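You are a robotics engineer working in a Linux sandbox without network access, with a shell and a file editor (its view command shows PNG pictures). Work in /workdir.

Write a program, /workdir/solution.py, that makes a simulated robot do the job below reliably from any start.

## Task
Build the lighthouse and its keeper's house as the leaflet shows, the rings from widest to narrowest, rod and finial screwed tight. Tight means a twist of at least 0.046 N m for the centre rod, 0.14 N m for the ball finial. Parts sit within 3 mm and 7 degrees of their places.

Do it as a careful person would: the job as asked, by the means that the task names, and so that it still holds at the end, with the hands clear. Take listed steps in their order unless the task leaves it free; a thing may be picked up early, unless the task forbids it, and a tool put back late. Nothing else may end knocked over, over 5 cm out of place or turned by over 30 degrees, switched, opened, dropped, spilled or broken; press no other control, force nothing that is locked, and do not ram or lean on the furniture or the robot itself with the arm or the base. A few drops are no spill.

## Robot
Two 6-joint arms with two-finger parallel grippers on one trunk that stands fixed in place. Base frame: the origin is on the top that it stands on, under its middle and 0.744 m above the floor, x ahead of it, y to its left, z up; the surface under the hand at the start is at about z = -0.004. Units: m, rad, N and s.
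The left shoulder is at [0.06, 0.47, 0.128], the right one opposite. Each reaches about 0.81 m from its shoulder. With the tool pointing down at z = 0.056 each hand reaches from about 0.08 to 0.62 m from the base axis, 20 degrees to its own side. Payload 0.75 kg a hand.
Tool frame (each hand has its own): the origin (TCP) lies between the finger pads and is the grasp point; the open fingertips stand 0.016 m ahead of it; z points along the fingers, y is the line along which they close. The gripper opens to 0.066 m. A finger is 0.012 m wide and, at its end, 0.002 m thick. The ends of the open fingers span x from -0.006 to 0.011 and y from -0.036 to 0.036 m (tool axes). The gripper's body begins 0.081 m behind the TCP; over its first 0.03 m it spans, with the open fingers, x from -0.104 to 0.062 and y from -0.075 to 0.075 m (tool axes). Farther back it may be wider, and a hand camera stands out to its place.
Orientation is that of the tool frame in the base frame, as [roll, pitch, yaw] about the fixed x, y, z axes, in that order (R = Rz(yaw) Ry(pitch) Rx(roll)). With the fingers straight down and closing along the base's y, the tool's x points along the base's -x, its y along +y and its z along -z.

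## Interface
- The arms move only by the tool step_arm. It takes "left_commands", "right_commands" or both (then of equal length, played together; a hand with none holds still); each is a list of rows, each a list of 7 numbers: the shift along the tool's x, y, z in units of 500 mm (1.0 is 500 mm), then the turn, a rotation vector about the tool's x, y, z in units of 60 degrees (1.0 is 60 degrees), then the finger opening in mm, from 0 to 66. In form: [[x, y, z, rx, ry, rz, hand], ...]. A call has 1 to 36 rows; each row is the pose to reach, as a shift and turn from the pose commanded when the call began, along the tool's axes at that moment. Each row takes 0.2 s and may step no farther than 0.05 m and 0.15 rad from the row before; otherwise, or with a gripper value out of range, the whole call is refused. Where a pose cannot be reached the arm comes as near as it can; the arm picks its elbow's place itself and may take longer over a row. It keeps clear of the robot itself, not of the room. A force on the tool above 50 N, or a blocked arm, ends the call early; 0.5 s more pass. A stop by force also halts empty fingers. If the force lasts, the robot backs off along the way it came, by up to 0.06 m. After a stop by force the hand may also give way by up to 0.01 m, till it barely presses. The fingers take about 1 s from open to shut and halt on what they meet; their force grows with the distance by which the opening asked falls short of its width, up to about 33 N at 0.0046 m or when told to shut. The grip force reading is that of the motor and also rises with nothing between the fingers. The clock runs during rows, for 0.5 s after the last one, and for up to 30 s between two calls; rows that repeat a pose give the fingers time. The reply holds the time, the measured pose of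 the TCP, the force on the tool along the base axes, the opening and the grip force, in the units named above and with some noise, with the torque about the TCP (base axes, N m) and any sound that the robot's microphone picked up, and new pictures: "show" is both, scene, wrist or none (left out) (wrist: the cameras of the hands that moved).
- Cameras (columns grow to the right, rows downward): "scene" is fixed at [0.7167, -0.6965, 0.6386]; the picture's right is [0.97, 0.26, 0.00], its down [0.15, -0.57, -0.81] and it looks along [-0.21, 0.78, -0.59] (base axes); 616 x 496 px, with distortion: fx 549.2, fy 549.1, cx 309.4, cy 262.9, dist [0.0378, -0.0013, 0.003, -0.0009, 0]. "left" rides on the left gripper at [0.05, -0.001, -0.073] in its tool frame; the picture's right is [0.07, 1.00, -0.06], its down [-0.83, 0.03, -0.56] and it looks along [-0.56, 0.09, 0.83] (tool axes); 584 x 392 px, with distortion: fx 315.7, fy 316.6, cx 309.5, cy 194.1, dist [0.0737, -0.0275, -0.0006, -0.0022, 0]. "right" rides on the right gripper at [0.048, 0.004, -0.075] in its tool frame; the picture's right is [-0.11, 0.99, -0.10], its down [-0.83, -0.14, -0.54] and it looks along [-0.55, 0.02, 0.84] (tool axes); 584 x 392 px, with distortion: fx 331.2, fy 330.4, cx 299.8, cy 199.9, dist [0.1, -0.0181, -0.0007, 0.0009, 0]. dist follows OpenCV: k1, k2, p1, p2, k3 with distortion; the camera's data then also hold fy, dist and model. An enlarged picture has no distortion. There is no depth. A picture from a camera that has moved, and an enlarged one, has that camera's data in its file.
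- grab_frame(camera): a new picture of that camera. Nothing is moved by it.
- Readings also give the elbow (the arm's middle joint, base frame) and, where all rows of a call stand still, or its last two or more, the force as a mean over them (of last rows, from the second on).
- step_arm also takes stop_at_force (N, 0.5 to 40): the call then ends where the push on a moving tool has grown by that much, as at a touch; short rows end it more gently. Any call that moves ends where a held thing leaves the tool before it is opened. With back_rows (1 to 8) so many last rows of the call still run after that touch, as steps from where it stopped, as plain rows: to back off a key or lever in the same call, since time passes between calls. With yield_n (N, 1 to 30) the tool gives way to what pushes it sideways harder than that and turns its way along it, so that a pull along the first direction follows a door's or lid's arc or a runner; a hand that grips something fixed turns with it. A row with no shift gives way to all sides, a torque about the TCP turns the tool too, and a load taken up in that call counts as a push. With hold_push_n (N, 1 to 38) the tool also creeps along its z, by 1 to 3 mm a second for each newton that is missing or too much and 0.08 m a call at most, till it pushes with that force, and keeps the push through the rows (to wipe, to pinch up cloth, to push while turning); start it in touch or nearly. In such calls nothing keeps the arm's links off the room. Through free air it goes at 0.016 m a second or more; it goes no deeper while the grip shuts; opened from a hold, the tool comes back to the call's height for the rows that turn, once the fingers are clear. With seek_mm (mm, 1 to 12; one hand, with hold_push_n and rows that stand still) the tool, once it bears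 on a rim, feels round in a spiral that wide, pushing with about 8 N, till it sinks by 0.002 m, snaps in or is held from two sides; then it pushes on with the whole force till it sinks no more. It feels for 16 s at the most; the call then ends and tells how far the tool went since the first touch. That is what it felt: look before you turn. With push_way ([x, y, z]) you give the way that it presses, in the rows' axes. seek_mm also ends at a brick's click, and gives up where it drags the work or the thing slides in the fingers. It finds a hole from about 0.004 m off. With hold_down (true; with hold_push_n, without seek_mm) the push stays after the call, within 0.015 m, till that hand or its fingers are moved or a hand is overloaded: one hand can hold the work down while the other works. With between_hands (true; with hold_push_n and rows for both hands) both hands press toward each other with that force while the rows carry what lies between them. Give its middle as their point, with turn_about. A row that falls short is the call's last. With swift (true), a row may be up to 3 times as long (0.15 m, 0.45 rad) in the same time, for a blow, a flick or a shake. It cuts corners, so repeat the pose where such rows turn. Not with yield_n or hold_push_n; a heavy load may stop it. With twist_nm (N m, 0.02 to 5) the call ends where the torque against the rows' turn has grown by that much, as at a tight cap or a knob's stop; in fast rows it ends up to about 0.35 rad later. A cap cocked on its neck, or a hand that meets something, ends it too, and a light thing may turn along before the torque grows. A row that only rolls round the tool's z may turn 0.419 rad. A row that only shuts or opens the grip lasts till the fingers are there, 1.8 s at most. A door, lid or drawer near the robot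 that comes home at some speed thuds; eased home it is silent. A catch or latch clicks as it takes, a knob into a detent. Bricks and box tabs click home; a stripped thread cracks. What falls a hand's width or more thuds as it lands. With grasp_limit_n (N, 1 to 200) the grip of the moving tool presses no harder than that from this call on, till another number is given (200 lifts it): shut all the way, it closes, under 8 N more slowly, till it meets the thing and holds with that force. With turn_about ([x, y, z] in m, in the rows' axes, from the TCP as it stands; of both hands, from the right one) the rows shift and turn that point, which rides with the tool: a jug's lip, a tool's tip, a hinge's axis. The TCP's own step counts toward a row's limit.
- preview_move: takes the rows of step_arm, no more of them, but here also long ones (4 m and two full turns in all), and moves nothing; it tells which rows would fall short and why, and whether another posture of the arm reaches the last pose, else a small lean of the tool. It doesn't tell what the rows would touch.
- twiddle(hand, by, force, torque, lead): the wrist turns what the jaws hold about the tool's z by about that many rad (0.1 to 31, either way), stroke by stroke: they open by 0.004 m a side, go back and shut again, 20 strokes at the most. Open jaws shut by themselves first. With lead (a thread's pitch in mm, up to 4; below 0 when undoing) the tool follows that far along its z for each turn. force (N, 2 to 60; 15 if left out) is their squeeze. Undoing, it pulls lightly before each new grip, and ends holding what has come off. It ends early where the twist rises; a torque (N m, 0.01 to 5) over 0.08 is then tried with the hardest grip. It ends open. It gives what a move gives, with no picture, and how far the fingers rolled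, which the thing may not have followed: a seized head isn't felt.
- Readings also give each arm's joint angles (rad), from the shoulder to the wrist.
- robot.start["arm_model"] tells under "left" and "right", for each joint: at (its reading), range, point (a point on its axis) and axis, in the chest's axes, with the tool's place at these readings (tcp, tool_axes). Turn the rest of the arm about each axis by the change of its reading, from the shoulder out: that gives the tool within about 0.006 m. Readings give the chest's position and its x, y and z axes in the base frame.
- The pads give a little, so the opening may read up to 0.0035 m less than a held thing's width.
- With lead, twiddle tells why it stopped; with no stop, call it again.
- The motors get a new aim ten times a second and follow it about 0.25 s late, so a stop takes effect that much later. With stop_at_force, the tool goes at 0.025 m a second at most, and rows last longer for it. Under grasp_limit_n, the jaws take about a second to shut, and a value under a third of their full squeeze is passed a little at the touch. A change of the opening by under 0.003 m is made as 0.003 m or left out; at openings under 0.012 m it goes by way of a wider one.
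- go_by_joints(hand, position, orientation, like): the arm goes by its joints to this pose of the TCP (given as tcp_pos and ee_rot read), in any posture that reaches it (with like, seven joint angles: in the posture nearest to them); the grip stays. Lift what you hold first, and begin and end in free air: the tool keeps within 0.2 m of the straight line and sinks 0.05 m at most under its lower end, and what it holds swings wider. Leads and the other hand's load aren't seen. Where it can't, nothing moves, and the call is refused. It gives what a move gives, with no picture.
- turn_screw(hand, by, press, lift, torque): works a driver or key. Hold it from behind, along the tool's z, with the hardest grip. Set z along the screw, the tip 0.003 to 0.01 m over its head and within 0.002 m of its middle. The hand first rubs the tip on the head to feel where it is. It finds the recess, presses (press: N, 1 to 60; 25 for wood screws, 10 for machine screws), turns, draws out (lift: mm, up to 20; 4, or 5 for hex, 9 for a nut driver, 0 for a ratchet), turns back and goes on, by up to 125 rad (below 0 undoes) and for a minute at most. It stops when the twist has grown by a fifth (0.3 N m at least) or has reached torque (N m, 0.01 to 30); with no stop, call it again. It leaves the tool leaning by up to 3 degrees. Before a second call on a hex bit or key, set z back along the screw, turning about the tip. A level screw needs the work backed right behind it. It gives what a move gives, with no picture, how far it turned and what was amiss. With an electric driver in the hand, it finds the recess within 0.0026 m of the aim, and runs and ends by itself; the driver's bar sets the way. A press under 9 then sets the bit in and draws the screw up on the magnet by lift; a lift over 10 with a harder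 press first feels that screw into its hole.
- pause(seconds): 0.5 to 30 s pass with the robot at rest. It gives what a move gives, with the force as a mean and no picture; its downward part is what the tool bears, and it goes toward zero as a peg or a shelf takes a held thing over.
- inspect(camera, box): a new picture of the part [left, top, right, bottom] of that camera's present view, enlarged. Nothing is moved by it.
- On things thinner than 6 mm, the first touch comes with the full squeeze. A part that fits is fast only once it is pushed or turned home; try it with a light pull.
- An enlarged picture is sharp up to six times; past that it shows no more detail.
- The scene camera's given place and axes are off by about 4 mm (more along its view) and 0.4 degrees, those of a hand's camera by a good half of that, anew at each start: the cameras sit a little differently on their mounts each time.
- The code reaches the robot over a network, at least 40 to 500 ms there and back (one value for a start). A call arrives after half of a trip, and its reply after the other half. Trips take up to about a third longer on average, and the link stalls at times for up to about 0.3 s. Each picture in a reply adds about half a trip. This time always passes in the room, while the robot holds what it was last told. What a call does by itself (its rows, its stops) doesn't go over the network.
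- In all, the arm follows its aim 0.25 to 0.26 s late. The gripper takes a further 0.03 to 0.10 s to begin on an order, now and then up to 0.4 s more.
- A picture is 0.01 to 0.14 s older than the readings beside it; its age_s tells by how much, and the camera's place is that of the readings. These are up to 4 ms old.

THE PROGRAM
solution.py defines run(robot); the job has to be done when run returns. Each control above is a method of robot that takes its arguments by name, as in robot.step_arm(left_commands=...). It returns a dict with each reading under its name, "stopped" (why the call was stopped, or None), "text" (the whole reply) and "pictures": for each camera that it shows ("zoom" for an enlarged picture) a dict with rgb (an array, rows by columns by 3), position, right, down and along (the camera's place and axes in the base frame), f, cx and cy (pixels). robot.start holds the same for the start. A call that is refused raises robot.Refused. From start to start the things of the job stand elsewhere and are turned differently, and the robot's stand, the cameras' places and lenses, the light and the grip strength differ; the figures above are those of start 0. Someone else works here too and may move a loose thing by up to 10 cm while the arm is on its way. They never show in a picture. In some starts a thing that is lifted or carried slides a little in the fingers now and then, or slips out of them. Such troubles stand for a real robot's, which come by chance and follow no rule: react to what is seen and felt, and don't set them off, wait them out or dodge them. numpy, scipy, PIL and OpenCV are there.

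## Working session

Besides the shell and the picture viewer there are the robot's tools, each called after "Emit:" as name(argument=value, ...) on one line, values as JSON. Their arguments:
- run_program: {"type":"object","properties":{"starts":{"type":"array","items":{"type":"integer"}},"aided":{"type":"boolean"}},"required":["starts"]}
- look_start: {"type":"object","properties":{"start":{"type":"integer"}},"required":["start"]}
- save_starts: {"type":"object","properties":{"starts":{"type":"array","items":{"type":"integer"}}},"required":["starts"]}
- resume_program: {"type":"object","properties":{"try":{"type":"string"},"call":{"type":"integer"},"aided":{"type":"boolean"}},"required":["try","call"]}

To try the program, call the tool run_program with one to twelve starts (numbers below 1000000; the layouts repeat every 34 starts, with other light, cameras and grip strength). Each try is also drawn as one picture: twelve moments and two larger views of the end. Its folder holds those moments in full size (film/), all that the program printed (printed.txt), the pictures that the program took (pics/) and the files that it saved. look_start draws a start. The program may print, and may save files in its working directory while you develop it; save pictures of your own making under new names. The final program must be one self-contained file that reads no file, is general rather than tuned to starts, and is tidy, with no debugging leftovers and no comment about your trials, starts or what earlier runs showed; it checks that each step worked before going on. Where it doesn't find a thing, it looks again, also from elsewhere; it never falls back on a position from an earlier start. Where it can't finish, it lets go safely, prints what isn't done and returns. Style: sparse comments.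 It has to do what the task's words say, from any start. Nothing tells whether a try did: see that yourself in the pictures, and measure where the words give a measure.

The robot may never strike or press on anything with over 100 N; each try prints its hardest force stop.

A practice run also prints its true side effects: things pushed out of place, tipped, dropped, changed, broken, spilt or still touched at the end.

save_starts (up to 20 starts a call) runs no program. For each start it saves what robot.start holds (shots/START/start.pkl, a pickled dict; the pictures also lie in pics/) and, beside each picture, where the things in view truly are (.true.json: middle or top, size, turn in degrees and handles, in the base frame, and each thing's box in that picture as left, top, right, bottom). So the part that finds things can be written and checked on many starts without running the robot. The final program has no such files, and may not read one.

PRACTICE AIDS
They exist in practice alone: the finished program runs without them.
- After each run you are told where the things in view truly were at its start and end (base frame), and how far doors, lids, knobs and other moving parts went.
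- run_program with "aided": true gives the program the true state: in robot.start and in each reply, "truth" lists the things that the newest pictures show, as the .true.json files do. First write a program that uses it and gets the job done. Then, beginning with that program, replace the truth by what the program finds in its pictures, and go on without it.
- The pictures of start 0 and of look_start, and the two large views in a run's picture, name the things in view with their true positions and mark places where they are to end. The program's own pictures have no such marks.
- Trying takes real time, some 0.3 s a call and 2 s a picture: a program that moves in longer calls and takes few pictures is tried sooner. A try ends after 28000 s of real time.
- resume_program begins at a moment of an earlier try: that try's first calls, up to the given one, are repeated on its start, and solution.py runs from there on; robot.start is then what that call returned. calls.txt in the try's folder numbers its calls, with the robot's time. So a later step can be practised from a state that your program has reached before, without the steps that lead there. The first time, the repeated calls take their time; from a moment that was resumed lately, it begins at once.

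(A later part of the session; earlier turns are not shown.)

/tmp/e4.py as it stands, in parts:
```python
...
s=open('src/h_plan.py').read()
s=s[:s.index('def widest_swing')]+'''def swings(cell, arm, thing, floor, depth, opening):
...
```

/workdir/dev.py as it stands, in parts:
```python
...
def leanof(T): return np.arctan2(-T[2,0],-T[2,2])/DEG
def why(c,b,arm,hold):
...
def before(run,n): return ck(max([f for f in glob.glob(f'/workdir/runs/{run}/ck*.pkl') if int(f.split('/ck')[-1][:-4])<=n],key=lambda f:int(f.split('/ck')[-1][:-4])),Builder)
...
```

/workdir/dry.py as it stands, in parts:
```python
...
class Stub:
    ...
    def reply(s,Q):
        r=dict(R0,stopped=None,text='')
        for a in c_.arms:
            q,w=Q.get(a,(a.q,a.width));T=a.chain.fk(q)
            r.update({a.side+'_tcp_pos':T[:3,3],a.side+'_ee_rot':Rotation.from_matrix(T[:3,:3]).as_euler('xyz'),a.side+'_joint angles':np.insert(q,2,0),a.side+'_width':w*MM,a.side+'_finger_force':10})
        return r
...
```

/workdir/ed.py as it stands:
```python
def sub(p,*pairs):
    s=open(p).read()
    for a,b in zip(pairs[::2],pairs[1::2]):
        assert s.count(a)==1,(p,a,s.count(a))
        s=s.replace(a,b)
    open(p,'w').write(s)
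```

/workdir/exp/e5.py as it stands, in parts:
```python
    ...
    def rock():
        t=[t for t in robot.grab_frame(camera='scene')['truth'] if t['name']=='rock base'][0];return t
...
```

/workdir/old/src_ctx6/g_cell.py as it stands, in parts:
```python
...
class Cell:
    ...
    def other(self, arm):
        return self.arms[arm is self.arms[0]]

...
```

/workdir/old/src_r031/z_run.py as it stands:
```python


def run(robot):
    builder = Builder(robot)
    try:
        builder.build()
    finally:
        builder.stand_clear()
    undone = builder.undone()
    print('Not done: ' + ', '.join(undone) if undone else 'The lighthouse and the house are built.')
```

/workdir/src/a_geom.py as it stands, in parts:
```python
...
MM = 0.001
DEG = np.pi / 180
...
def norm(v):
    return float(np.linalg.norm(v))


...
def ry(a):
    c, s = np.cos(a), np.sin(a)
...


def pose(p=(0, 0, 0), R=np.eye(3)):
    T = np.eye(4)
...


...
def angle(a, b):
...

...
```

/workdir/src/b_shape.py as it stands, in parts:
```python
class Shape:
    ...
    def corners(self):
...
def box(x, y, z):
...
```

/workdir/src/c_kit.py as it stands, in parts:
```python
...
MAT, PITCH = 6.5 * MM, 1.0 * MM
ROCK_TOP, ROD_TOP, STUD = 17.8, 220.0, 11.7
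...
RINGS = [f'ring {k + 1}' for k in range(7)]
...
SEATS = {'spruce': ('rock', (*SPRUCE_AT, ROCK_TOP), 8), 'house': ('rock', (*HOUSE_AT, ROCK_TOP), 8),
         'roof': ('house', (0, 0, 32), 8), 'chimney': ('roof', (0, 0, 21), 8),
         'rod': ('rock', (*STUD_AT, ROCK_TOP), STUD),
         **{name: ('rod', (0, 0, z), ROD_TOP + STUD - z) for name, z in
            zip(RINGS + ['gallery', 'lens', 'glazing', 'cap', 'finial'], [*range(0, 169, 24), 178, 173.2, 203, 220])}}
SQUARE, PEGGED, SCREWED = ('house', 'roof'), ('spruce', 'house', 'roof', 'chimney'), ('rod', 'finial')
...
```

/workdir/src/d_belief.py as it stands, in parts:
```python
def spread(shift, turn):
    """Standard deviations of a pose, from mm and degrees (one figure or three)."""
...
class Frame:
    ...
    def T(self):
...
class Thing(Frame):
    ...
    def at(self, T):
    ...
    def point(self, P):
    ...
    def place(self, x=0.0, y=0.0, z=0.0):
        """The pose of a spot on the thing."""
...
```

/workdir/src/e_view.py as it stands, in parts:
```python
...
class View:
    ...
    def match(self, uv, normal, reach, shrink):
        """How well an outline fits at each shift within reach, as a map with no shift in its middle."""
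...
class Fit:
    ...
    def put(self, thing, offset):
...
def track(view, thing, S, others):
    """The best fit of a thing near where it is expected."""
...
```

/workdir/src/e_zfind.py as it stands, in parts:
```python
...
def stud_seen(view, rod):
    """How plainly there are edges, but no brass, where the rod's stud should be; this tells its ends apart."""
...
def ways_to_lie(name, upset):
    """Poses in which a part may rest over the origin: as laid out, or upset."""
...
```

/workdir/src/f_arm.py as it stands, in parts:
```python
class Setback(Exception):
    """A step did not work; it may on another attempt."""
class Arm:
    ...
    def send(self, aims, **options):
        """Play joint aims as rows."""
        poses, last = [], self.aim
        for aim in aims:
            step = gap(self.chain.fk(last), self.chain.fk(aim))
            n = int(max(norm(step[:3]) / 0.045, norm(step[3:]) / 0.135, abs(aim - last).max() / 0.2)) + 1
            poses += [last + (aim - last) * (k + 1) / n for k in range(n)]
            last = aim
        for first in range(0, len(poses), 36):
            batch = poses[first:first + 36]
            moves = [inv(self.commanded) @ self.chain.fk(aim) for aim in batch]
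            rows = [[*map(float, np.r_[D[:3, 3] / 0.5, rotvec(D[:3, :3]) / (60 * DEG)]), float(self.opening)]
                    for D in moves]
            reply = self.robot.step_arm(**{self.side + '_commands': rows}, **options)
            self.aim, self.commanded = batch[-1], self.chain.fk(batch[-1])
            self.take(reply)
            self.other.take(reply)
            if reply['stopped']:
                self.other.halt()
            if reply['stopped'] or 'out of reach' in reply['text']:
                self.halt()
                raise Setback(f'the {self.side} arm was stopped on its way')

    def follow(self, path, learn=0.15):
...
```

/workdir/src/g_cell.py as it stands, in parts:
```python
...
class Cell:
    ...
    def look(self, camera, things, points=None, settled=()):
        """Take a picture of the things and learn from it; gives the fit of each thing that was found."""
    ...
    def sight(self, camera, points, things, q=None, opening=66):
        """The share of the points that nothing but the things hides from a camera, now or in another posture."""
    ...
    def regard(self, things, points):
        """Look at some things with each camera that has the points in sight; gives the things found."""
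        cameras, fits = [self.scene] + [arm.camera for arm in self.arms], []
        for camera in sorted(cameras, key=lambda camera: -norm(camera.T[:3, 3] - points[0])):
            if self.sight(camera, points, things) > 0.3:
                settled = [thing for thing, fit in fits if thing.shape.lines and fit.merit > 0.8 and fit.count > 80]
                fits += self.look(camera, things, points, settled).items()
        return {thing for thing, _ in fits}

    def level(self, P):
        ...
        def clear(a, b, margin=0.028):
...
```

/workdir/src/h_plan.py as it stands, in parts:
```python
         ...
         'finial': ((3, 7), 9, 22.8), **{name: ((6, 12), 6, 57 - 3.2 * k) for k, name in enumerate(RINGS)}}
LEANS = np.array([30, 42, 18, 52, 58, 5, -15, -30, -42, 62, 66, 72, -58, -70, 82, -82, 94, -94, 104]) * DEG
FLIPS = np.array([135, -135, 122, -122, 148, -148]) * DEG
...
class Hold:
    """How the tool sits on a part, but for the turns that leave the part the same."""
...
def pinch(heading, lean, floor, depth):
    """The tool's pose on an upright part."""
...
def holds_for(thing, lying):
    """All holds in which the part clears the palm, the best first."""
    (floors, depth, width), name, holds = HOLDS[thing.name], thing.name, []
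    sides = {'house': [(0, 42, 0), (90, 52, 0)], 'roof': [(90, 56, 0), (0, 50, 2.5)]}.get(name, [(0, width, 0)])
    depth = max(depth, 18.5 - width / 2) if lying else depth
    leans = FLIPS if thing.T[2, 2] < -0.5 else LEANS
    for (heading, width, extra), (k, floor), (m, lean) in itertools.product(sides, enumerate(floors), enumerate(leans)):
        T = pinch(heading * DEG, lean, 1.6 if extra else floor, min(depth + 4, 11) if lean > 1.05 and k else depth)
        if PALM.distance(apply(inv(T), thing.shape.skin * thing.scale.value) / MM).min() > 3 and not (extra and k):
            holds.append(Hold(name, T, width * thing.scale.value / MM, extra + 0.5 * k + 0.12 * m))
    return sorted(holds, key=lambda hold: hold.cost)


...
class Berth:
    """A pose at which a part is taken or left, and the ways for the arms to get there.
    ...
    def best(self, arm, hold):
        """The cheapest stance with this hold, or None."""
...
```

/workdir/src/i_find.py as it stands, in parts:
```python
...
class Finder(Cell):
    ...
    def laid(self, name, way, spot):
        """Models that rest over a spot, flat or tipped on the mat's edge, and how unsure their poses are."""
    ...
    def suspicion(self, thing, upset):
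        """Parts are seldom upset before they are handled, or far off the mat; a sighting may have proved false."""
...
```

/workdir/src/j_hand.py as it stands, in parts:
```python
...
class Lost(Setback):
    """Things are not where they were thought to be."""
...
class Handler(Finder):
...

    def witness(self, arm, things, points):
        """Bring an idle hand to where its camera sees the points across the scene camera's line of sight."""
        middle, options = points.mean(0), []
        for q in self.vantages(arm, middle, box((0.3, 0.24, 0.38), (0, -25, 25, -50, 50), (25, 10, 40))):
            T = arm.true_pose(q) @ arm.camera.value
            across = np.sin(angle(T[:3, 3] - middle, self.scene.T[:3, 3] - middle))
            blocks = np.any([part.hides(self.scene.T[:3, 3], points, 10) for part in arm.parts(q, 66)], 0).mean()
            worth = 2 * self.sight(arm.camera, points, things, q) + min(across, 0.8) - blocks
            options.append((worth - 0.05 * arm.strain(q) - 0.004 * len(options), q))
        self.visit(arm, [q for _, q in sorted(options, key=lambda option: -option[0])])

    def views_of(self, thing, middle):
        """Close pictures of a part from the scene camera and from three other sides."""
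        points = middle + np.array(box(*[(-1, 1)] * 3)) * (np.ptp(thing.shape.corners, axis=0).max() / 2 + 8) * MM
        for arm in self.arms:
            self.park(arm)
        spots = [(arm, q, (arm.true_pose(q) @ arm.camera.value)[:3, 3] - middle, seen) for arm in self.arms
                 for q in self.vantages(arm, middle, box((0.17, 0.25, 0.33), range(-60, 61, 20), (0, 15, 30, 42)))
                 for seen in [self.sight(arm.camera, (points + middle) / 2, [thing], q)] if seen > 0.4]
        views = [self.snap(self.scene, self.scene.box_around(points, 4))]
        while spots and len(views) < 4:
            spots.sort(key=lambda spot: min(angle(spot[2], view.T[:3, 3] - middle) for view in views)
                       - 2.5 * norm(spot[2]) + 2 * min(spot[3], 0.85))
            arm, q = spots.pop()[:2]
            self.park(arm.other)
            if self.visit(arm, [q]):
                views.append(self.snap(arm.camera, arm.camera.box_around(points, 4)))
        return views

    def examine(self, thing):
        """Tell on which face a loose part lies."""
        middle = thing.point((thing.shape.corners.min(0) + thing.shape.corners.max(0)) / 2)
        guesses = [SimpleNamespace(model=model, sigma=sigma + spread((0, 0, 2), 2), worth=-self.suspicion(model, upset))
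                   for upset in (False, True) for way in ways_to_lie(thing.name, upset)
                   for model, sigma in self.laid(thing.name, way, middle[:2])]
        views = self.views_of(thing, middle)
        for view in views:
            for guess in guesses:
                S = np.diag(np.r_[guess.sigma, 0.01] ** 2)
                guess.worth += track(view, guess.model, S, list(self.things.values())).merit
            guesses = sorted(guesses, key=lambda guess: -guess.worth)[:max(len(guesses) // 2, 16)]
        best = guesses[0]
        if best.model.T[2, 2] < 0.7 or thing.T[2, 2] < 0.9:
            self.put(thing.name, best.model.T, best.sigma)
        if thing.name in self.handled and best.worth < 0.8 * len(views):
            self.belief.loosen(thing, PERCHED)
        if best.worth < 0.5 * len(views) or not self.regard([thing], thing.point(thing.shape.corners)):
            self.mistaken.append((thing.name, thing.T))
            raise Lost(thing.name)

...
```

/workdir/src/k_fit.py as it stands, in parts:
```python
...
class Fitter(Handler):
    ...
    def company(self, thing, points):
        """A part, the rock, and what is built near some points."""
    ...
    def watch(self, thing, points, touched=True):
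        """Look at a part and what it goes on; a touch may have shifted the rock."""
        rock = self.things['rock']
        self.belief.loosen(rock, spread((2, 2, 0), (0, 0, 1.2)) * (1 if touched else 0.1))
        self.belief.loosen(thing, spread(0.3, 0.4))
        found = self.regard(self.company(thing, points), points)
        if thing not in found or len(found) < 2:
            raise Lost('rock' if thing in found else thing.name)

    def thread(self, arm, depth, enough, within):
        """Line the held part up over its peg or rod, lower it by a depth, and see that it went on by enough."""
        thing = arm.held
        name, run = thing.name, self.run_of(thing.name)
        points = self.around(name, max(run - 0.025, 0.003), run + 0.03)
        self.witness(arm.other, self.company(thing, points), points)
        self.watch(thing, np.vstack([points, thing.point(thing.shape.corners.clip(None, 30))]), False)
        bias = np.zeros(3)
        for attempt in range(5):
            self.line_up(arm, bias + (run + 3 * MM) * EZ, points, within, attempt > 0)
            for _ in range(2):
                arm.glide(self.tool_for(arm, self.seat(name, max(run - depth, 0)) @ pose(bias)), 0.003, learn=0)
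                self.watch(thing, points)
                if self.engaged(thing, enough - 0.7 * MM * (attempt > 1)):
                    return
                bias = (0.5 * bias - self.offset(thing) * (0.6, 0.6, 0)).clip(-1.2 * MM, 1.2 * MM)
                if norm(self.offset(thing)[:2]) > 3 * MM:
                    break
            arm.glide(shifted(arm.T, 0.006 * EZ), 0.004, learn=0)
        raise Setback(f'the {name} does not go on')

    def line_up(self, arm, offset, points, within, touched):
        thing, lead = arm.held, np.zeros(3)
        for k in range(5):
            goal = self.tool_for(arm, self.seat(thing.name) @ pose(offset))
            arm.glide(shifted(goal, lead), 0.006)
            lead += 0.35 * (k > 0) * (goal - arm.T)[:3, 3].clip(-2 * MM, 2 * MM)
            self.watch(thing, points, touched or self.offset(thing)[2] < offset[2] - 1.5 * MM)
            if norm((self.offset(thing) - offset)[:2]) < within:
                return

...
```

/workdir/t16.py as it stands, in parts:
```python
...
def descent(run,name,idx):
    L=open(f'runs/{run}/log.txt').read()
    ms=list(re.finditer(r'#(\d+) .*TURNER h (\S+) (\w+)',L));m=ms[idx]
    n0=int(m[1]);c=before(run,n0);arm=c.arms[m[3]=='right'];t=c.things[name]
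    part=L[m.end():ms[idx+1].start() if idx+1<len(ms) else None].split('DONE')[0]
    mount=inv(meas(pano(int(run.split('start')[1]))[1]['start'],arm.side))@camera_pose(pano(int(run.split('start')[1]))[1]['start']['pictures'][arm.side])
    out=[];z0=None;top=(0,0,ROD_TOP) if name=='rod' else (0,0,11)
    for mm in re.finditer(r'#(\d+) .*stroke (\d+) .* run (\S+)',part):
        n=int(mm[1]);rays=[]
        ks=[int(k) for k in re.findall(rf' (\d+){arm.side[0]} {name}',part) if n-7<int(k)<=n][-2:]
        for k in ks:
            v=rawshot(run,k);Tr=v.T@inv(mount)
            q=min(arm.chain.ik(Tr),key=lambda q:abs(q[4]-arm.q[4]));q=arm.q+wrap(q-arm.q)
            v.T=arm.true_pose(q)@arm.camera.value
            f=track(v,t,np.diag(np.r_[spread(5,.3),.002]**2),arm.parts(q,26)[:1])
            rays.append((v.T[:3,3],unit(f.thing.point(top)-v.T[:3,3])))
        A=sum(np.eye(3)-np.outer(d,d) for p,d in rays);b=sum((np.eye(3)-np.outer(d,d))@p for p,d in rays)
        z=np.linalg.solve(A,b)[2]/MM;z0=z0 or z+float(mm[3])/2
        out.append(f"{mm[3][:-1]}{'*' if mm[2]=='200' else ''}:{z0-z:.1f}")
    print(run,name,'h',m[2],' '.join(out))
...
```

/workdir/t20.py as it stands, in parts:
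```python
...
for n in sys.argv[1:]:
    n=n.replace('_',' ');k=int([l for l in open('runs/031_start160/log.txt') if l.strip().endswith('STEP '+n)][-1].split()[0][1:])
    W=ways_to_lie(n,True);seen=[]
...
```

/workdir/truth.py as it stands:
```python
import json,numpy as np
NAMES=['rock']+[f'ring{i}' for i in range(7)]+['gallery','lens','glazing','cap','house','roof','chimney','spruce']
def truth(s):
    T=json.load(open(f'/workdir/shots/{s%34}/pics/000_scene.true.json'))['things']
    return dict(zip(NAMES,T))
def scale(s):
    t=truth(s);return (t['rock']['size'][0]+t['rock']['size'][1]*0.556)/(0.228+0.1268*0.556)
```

```bash
cd /workdir; cat > t21.py <<'E'
from dev import *
np.set_printoptions(precision=4)
for run in ('031_start160','031_start162','031_start164','031_start169'):
  for n in sys.argv[1:]:
    n=n.replace('_',' ');k=int([l for l in open(f'runs/{run}/log.txt') if l.strip().endswith('STEP '+n)][-1].split()[0][1:])
    c=before(run,k);t=c.things[n]
    for m in list(c.things):
        if m in (*SEATS,'rests') and c.things[m].parent is c.table and m!=n: del c.things[m]
    c.level=lambda P:c.table.T[2,3]+MAT
    for a in c.arms:
      o=[]
      for x in np.arange(.64,.70,.005):
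        c.put(n,pose((x,0,c.table.T[2,3]+MAT)),spread(1,1));b=Berth(c,t,t.T)
        S=[(round(float(s.cost),1),round(leanof(h.T))) for h in holds_for(t,False) for s in [b.best(a,h)] if s]
        if not S: break
        o.append(min(S))
      print(n,run[-3:],a.side,'%.3f'%np.hypot(x-.065,.47),o[-3:],a.real.lengths,[(round(leanof(h.T)),why(c,b,a,h)) for h in holds_for(t,False) if 50<leanof(h.T)<70],flush=True)
E
./py t21.py lens
```

```text
lens 160 left 0.766 [(4.5, 58), (7.6, 58), (12.0, 62)] [0.3048 0.3003 0.2008] [(52, 'reach'), (58, 'reach'), (52, 'reach'), (58, 'reach'), (62, 'reach'), (66, 'p-11(s1507)'), (62, 'p1(s37)'), (66, 'p-6(s33)')]
lens 160 right 0.770 [(4.4, 58), (5.6, 58), (9.5, 62)] [0.3063 0.3008 0.1984] [(52, 'reach'), (58, 'reach'), (52, 'reach'), (58, 'reach'), (62, 'p-4(s23)'), (66, 'p-11(s110)'), (62, 'p1(s13)'), (66, 'p-6(s131)')]
lens 162 left 0.766 [(5.3, 58), (9.4, 62), (15.6, 62)] [0.305  0.2985 0.1983] [(52, 'reach'), (58, 'reach'), (52, 'reach'), (58, 'reach'), (62, 'reach'), (66, 'p-11(s381)'), (62, 'p1(s13)'), (66, 'p-6(s22)')]
lens 162 right 0.762 [(7.0, 58), (10.1, 62), (16.2, 62)] [0.3055 0.2977 0.1973] [(52, 'reach'), (58, 'reach'), (52, 'reach'), (58, 'reach'), (62, 'reach'), (66, 'reach'), (62, 'p1(s16)'), (66, 'p-6(s25)')]
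lens 164 left 0.766 [(8.6, 62), (12.7, 62), (15.1, 62)] [0.3045 0.2999 0.1978] [(52, 'reach'), (58, 'reach'), (52, 'reach'), (58, 'reach'), (62, 'reach'), (66, 'reach'), (62, 'reach'), (66, 'p-6(s111)')]
lens 164 right 0.770 [(5.0, 58), (6.5, 58), (10.0, 62)] [0.3061 0.2971 0.201 ] [(52, 'reach'), (58, 'reach'), (52, 'reach'), (58, 'reach'), (62, 'p-4(s37)'), (66, 'p-11(s93)'), (62, 'p1(s15)'), (66, 'p-6(s8)')]
lens 169 left 0.778 [(7.1, 58), (9.3, 62), (12.9, 62)] [0.3073 0.3016 0.1998] [(52, 'reach'), (58, 'reach'), (52, 'reach'), (58, 'reach'), (62, 'reach'), (66, 'F-15(s206515)'), (62, 'F-14(s32)'), (66, 'p-6(s14)')]
lens 169 right 0.762 [(5.4, 58), (9.4, 62), (12.3, 62)] [0.3044 0.2992 0.1983] [(52, 'reach'), (58, 'reach'), (52, 'reach'), (58, 'reach'), (62, 'reach'), (66, 'reach'), (62, 'p1(s14)'), (66, 'p-6(s21)')]
```

```bash
cd /workdir; python3 - <<'E'
import glob,re,collections
C=collections.Counter();N=collections.Counter();W=collections.defaultdict(set)
for f in glob.glob('runs/03[01]_*/log.txt'):
    cur=None;fits=collections.defaultdict(set)
    for l in open(f):
        m=re.match(r'#\d+ t\d+ r\d+ STEP (.*)',l)
        if m: cur=m.group(1).strip()
        m=re.match(r'   (\d+)([slr]) (.{8})( NO)?',l)
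        if m and not m.group(4): fits[int(m.group(1)),m.group(2)].add(m.group(3).strip())
        m=re.match(r'    (\d+) (thread|line_up) ',l)
        if m:
            n=int(m.group(1));E={c for (k,c),v in fits.items() if k>n-3 and cur in v and len(v)>1};fits.clear()
            N[cur]+=1
            if len(E)<2: C[cur]+=1;W[cur].add(f[14:17]+''.join(E))
for k in N: print(k,C[k],N[k],sorted(W[k]))
E
```

```text
spruce 0 217 []
house 0 134 []
roof 0 106 []
chimney 0 115 []
rod 1 133 ['122l']
ring 1 4 71 ['124s', '125s', '128s', '132s']
ring 2 13 79 ['123r', '129s', '132s', '133r', '160r', '161r', '165r']
ring 3 0 77 []
ring 4 0 78 []
ring 5 2 79 ['167l']
ring 6 2 78 ['167l']
ring 7 0 74 []
gallery 0 89 []
lens 0 75 []
glazing 0 62 []
cap 0 86 []
finial 1 95 ['167l']
```

```bash
cd /workdir; python3 - <<'E'
import ed
ed.sub('src/f_arm.py',"""                raise Setback(f'the {self.side} arm was stopped on its way')
""","""                raise Setback(f'the {self.side} arm was stopped: {reply["stopped"] or "out of reach"}')
""")
ed.sub('src/g_cell.py','''        """Look at some things with each camera that has the points in sight; gives the things found."""
        cameras, fits = [self.scene] + [arm.camera for arm in self.arms], []
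        for camera in sorted(cameras, key=lambda camera: -norm(camera.T[:3, 3] - points[0])):
            if self.sight(camera, points, things) > 0.3:
                settled = [thing for thing, fit in fits if thing.shape.lines and fit.merit > 0.8 and fit.count > 80]
                fits += self.look(camera, things, points, settled).items()
        return {thing for thing, _ in fits}
''','''        """Look at some things with each camera that has the points in sight; gives the cameras that found each."""
        cameras, settled, found = [self.scene] + [arm.camera for arm in self.arms], [], {}
        for camera in sorted(cameras, key=lambda camera: -norm(camera.T[:3, 3] - points[0])):
            if self.sight(camera, points, things) > 0.3:
                for thing, fit in self.look(camera, things, points, settled).items():
                    found.setdefault(thing, set()).add(camera)
                    settled += [thing] if thing.shape.lines and fit.merit > 0.8 and fit.count > 80 else []
        return found
''')
ed.sub('src/h_plan.py','''LEANS = np.array([30,''','''# Fingertip heights for shallow holds near a part's top, which reach a little farther.
FAR_HOLDS = {'chimney': 12, 'lens': 15, 'glazing': 24, 'finial': 9, **dict.fromkeys(RINGS, 16)}
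LEANS = np.array([30,''','''    return sorted(holds, key=lambda hold: hold.cost)
''','''    if name in FAR_HOLDS and thing.T[2, 2] > 0.7:
        holds += [Hold(name, pinch(0, lean * DEG, FAR_HOLDS[name], 12.5), (width - 1) * thing.scale.value / MM, 4)
                  for lean in (58, 61, 64, 67)]
    return sorted(holds, key=lambda hold: hold.cost)
''')
ed.sub('src/j_hand.py','''    def witness(self, arm, things, points):
        """Bring an idle hand to where its camera sees the points across the scene camera's line of sight."""
        middle, options = points.mean(0), []
''','''    def witness(self, arm, things, points, cameras=None):
        """Bring an idle hand to where its camera sees the points across the present sight of other cameras."""
        middle, options = points.mean(0), []
        sights = [camera.T[:3, 3] - middle for camera in cameras or [self.scene]]
''','''            across = np.sin(angle(T[:3, 3] - middle, self.scene.T[:3, 3] - middle))
''','''            across = min(np.sin(angle(T[:3, 3] - middle, sight)) for sight in sights)
''','''min(across, 0.8) - blocks
''','''min(across, 0.8) - 1.5 * blocks
''','''        points = middle + np.array(box(*[(-1, 1)] * 3)) * (np.ptp(thing.shape.corners, axis=0).max() / 2 + 8) * MM
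        for arm in self.arms:
''','''        points = middle + np.array(box(*[(-1, 1)] * 3)) * (np.ptp(thing.shape.corners, axis=0).max() / 2 + 8) * MM
        needed = (points + middle) / 2
        if thing.name == 'rod':
            points = needed = thing.point(box((-8, 8), (-8, 8), (-20, 0, ROD_TOP, ROD_TOP + 20)))
        for arm in self.arms:
''','''self.sight(arm.camera, (points + middle) / 2, [thing], q)''','''self.sight(arm.camera, needed, [thing], q)''',
'''        """Tell on which face a loose part lies."""
        middle = thing.point((thing.shape.corners.min(0) + thing.shape.corners.max(0)) / 2)
        guesses = [SimpleNamespace(model=model, sigma=sigma + spread((0, 0, 2), 2), worth=-self.suspicion(model, upset))
                   for upset in (False, True) for way in ways_to_lie(thing.name, upset)
                   for model, sigma in self.laid(thing.name, way, middle[:2])]
        views = self.views_of(thing, middle)
        for view in views:
            for guess in guesses:
                S = np.diag(np.r_[guess.sigma, 0.01] ** 2)
                guess.worth += track(view, guess.model, S, list(self.things.values())).merit
            guesses = sorted(guesses, key=lambda guess: -guess.worth)[:max(len(guesses) // 2, 16)]
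''','''        """Tell on which face a loose part lies, or which way round the rod does."""
        middle = thing.point((thing.shape.corners.min(0) + thing.shape.corners.max(0)) / 2)
        if thing.name == 'rod':
            ways = [(thing.at(T), spread(5, 1), False) for T in (thing.T, thing.place(z=ROD_TOP) @ pose(R=ry(np.pi)))]
        else:
            ways = [(*rest, upset) for upset in (False, True) for way in ways_to_lie(thing.name, upset)
                    for rest in self.laid(thing.name, way, middle[:2])]
        guesses = [SimpleNamespace(model=model, sigma=sigma + spread((0, 0, 2), 2), worth=-self.suspicion(model, upset))
                   for model, sigma, upset in ways]
        views = self.views_of(thing, middle)
        for view in views:
            for guess in guesses:
                fit = track(view, guess.model, np.diag(np.r_[guess.sigma, 0.01] ** 2), list(self.things.values()))
                guess.worth += fit.merit + (0.3 * stud_seen(view, fit.thing) if thing.name == 'rod' else 0)
            guesses = sorted(guesses, key=lambda guess: -guess.worth)[:max(len(guesses) // 2, 16)]
''')
ed.sub('src/k_fit.py','''        """Look at a part and what it goes on; a touch may have shifted the rock."""
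''','''        """Look at a part and what it goes on, which a touch may have shifted; gives the cameras that found both."""
''','''            raise Lost('rock' if thing in found else thing.name)

''','''            raise Lost('rock' if thing in found else thing.name)
        return found.pop(thing) & set.union(*found.values())

    def watch_held(self, arm, points, touched=True):
        """Watch the held part; a single line of sight leaves its depth open, so then look across that too."""
        thing, middle = arm.held, points.mean(0)
        cameras = self.watch(thing, points, touched)
        pairs = itertools.combinations([camera.T[:3, 3] - middle for camera in cameras], 2)
        if thing.name in PEGGED + SCREWED and all(np.sin(angle(*pair)) < 0.25 for pair in pairs):
            self.witness(arm.other, self.company(thing, points), points, cameras | {arm.other.camera})
            self.watch(thing, points, False)

''','''bias)), 0.003, learn=0)
                self.watch(thing, points)
''','''bias)), 0.003, learn=0)
                self.watch_held(arm, points)
''','''            self.watch(thing, points, touched or self''','''            self.watch_held(arm, points, touched or self''')
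E
sed -n 1,30p src/l_job.py | head -5; sed -i 's/np.arange(.64,.70,.005)/np.arange(.63,.71,.005)/; s/,a.real.lengths,.*/,flush=True)/' t21.py; sed -i "s/for run in (.*/for run in ('031_start162','031_start169'):/" t21.py; ./build.sh; head -5 dev.py; ./py t21.py lens ring_1 ring_4 chimney finial
```

```text
class Builder(Fitter):
    """Does the leaflet's steps in order, and tries again where one goes wrong."""

import glob,json,pickle,sys,os,time
for _f in sorted(glob.glob('/workdir/src/[a-y]_*.py')): exec(compile(open(_f).read(),_f,'exec'))
from truth import truth,NAMES,scale as tscale
from PIL import Image
np.set_printoptions(precision=2,suppress=True,linewidth=220)
lens 162 left 0.770 [(4.4, 58), (7.2, 61), (9.9, 61)]
lens 162 right 0.766 [(4.9, 61), (8.0, 61), (13.5, 61)]
ring 1 162 left 0.770 [(3.5, 58), (5.2, 58), (7.1, 61)]
ring 1 162 right 0.766 [(4.7, 61), (6.7, 61), (13.0, 61)]
ring 4 162 left 0.770 [(3.5, 58), (5.2, 58), (7.2, 61)]
ring 4 162 right 0.766 [(4.0, 61), (5.8, 61), (7.8, 61)]
chimney 162 left 0.770 [(4.5, 58), (8.5, 58), (13.9, 61)]
chimney 162 right 0.766 [(6.2, 58), (10.3, 61), (14.5, 61)]
finial 162 left 0.766 [(4.5, 58), (5.6, 58), (9.2, 58)]
finial 162 right 0.762 [(4.9, 58), (6.4, 58), (11.0, 58)]
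lens 169 left 0.778 [(3.9, 61), (4.6, 61), (7.0, 61)]
lens 169 right 0.766 [(4.2, 58), (6.1, 61), (10.4, 61)]
ring 1 169 left 0.782 [(3.7, 61), (5.4, 61), (10.8, 64)]
ring 1 169 right 0.766 [(3.8, 58), (5.3, 61), (8.9, 61)]
ring 4 169 left 0.782 [(3.7, 61), (5.4, 61), (10.8, 64)]
ring 4 169 right 0.766 [(3.5, 58), (5.2, 61), (7.4, 61)]
chimney 169 left 0.782 [(4.4, 58), (5.3, 58), (9.6, 58)]
chimney 169 right 0.766 [(4.4, 58), (8.6, 61), (14.7, 61)]
finial 169 left 0.774 [(4.5, 58), (4.8, 58), (6.3, 58)]
finial 169 right 0.762 [(4.6, 58), (5.7, 58), (10.4, 58)]
```

```bash
cd /workdir && ls && wc -l src/*.py && cat src/l_job.py src/z_run.py
```

```text
__pycache__
at.py
build.sh
cal_views.pkl
calib.py
det.sh
dev.py
dry.py
ed.py
exp
kin.py
layouts.pkl
lg.sh
lint.py
models.py
mont.py
obs_hand.pkl
obs_rock.pkl
obs_scene.pkl
old
pano
par.json
pics
py
resume.txt
runs
sh.py
shots
sk.py
solution.py
src
st.sh
start0
strip.py
t1.py
t10.py
t11.py
t12.py
t13.py
t14.py
t15.py
t16.py
t17.py
t18.py
t19.py
t2.py
t20.py
t21.py
t22.py
t3.py
t4.py
t5.py
t6.py
t7.py
t8.py
t9.py
th.py
truth.py
v
   172 src/a_geom.py
   129 src/b_shape.py
   114 src/c_kit.py
   128 src/d_belief.py
   232 src/e_view.py
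   100 src/e_zfind.py
   208 src/f_arm.py
   209 src/g_cell.py
   213 src/h_plan.py
   199 src/i_find.py
   187 src/j_hand.py
   262 src/k_fit.py
   111 src/l_job.py
     8 src/z_run.py
  2272 total


class Builder(Fitter):
    """Does the leaflet's steps in order, and tries again where one goes wrong."""

    def __init__(self, robot):
        super().__init__(robot)
        self.todo, self.lost, self.barred = list(SEATS), ['rock', *SEATS], []
        self.raw = list(self.arms)

    def build(self):
        with contextlib.suppress(self.robot.Refused):
            for arm in self.raw:
                arm.jump(arm.q - [0, 0.35, 0, 0, 0, 0])
            for arm in self.raw:
                arm.jump(self.parked(arm))
        failures = 0
        while self.todo and failures < 12:
            try:
                if failures:
                    self.recover()
                self.step(self.todo[0])
                self.todo.pop(0)
                failures, self.barred = 0, []
            except Exception as setback:
                self.note(setback)
                failures += 1

    def note(self, setback):
        print(f'{type(setback).__name__}: {setback}')
        self.lost += [name for name in getattr(setback, 'names', []) if name not in self.lost]

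    def locate(self, name):
        """Find a part and the rock if they are lost; another part of its colour may have been taken for it."""
        for doubtful in (False, True):
            if {name, 'rock'} & {*self.lost}:
                rivals = [thing.name for thing in self.loose() if doubtful and TINTS[thing.name] == TINTS[name]]
                self.lost = self.search(list(dict.fromkeys(self.lost + rivals)))
        if {name, 'rock'} & {*self.lost}:
            raise Lost(*self.lost)
        return self.things[name]

    def step(self, name):
        thing = self.locate(name)
        while self.raw:
            self.calibrate(self.raw.pop())
        if thing.parent in self.arms:
            self.fit(thing.parent)
        if thing.parent is self.table and name != 'rod' and (name in SMALL or self.barred or thing.T[2, 2] < 0.7):
            self.examine(thing)
        while thing.parent is self.table:
            target = self.berth(thing)
            stance, berth = route(self, Berth(self, thing, thing.T), target, self.barred)
            self.barred.append((stance.arm, stance.grasp))
            self.take(thing, stance)
            self.lift(stance.arm)
            if berth is target:
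                self.fit(stance.arm)
            else:
                self.set_down(stance.arm, berth)
                self.barred.pop()
        if not self.sits(thing, self.run_of(name) - 1.5 * MM if name in SCREWED else 2.2 * MM):
            if self.engaged(thing):
                self.reseat(thing)
            else:
                self.belief.hang(thing, self.table, spread(2, 2))
            raise Setback(f'the {name} was not home')
        if name in SCREWED:
            self.screw(thing)
        print(f'The {name} is in place, {norm(self.offset(thing)) / MM:.1f} mm off.')
        self.belief.hang(thing, thing.parent, spread((0.7, 0.7, 0.4) if name == 'glazing' else 0.3, 0.2),
                         self.seat(name) @ pose(self.offset(thing) * (1, 1, 0) * (name == 'glazing')))

    def recover(self):
        """Empty the hands and back them out; a part stays in the hand if only the rock is lost."""
        for arm in self.arms:
            thing = arm.held
            if thing is not None and self.engaged(thing, -0.01 if arm.empty else 3 * MM):
                self.lost = [name for name in self.lost if name != thing.name]
                self.release(arm)
            elif thing is not None and arm.empty:
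                self.note(Lost(thing.name))
                self.let_go(arm, None, self.table, arm.stance.site, spread(5, 5))
            elif thing is not None and 'rock' not in self.lost:
                self.withdraw(arm)
                self.put_back(arm)
            elif thing is None and arm.opening == 0:
                arm.grip(min(arm.width + 14, 66))
            self.withdraw(arm)

    def stand_clear(self):
        """Put down whatever is held, and take both hands away."""
        for attempt in range(4):
            try:
                if attempt or self.todo:
                    self.lost = []
                    self.recover()
                for arm in self.arms[::(-1) ** attempt]:
                    self.park(arm)
                return
            except Exception as setback:
                self.note(setback)

    def undone(self):
        """The parts that were not fitted, or that the scene camera no longer finds in their places."""
        built = [self.things[name] for name in SEATS if name not in self.todo]
        if not built:
            return self.todo
        points = np.vstack([thing.point(thing.shape.corners) for thing in built])
        view = self.snap(self.scene, self.scene.box_around(points, 10))
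        return self.study_all(self.scene, view, built) + self.todo


def run(robot):
    builder = Builder(robot)
    builder.build()
    builder.stand_clear()
    undone = builder.undone()
    print('Not done: ' + ', '.join(undone) if undone else 'The lighthouse and the house are built.')
```

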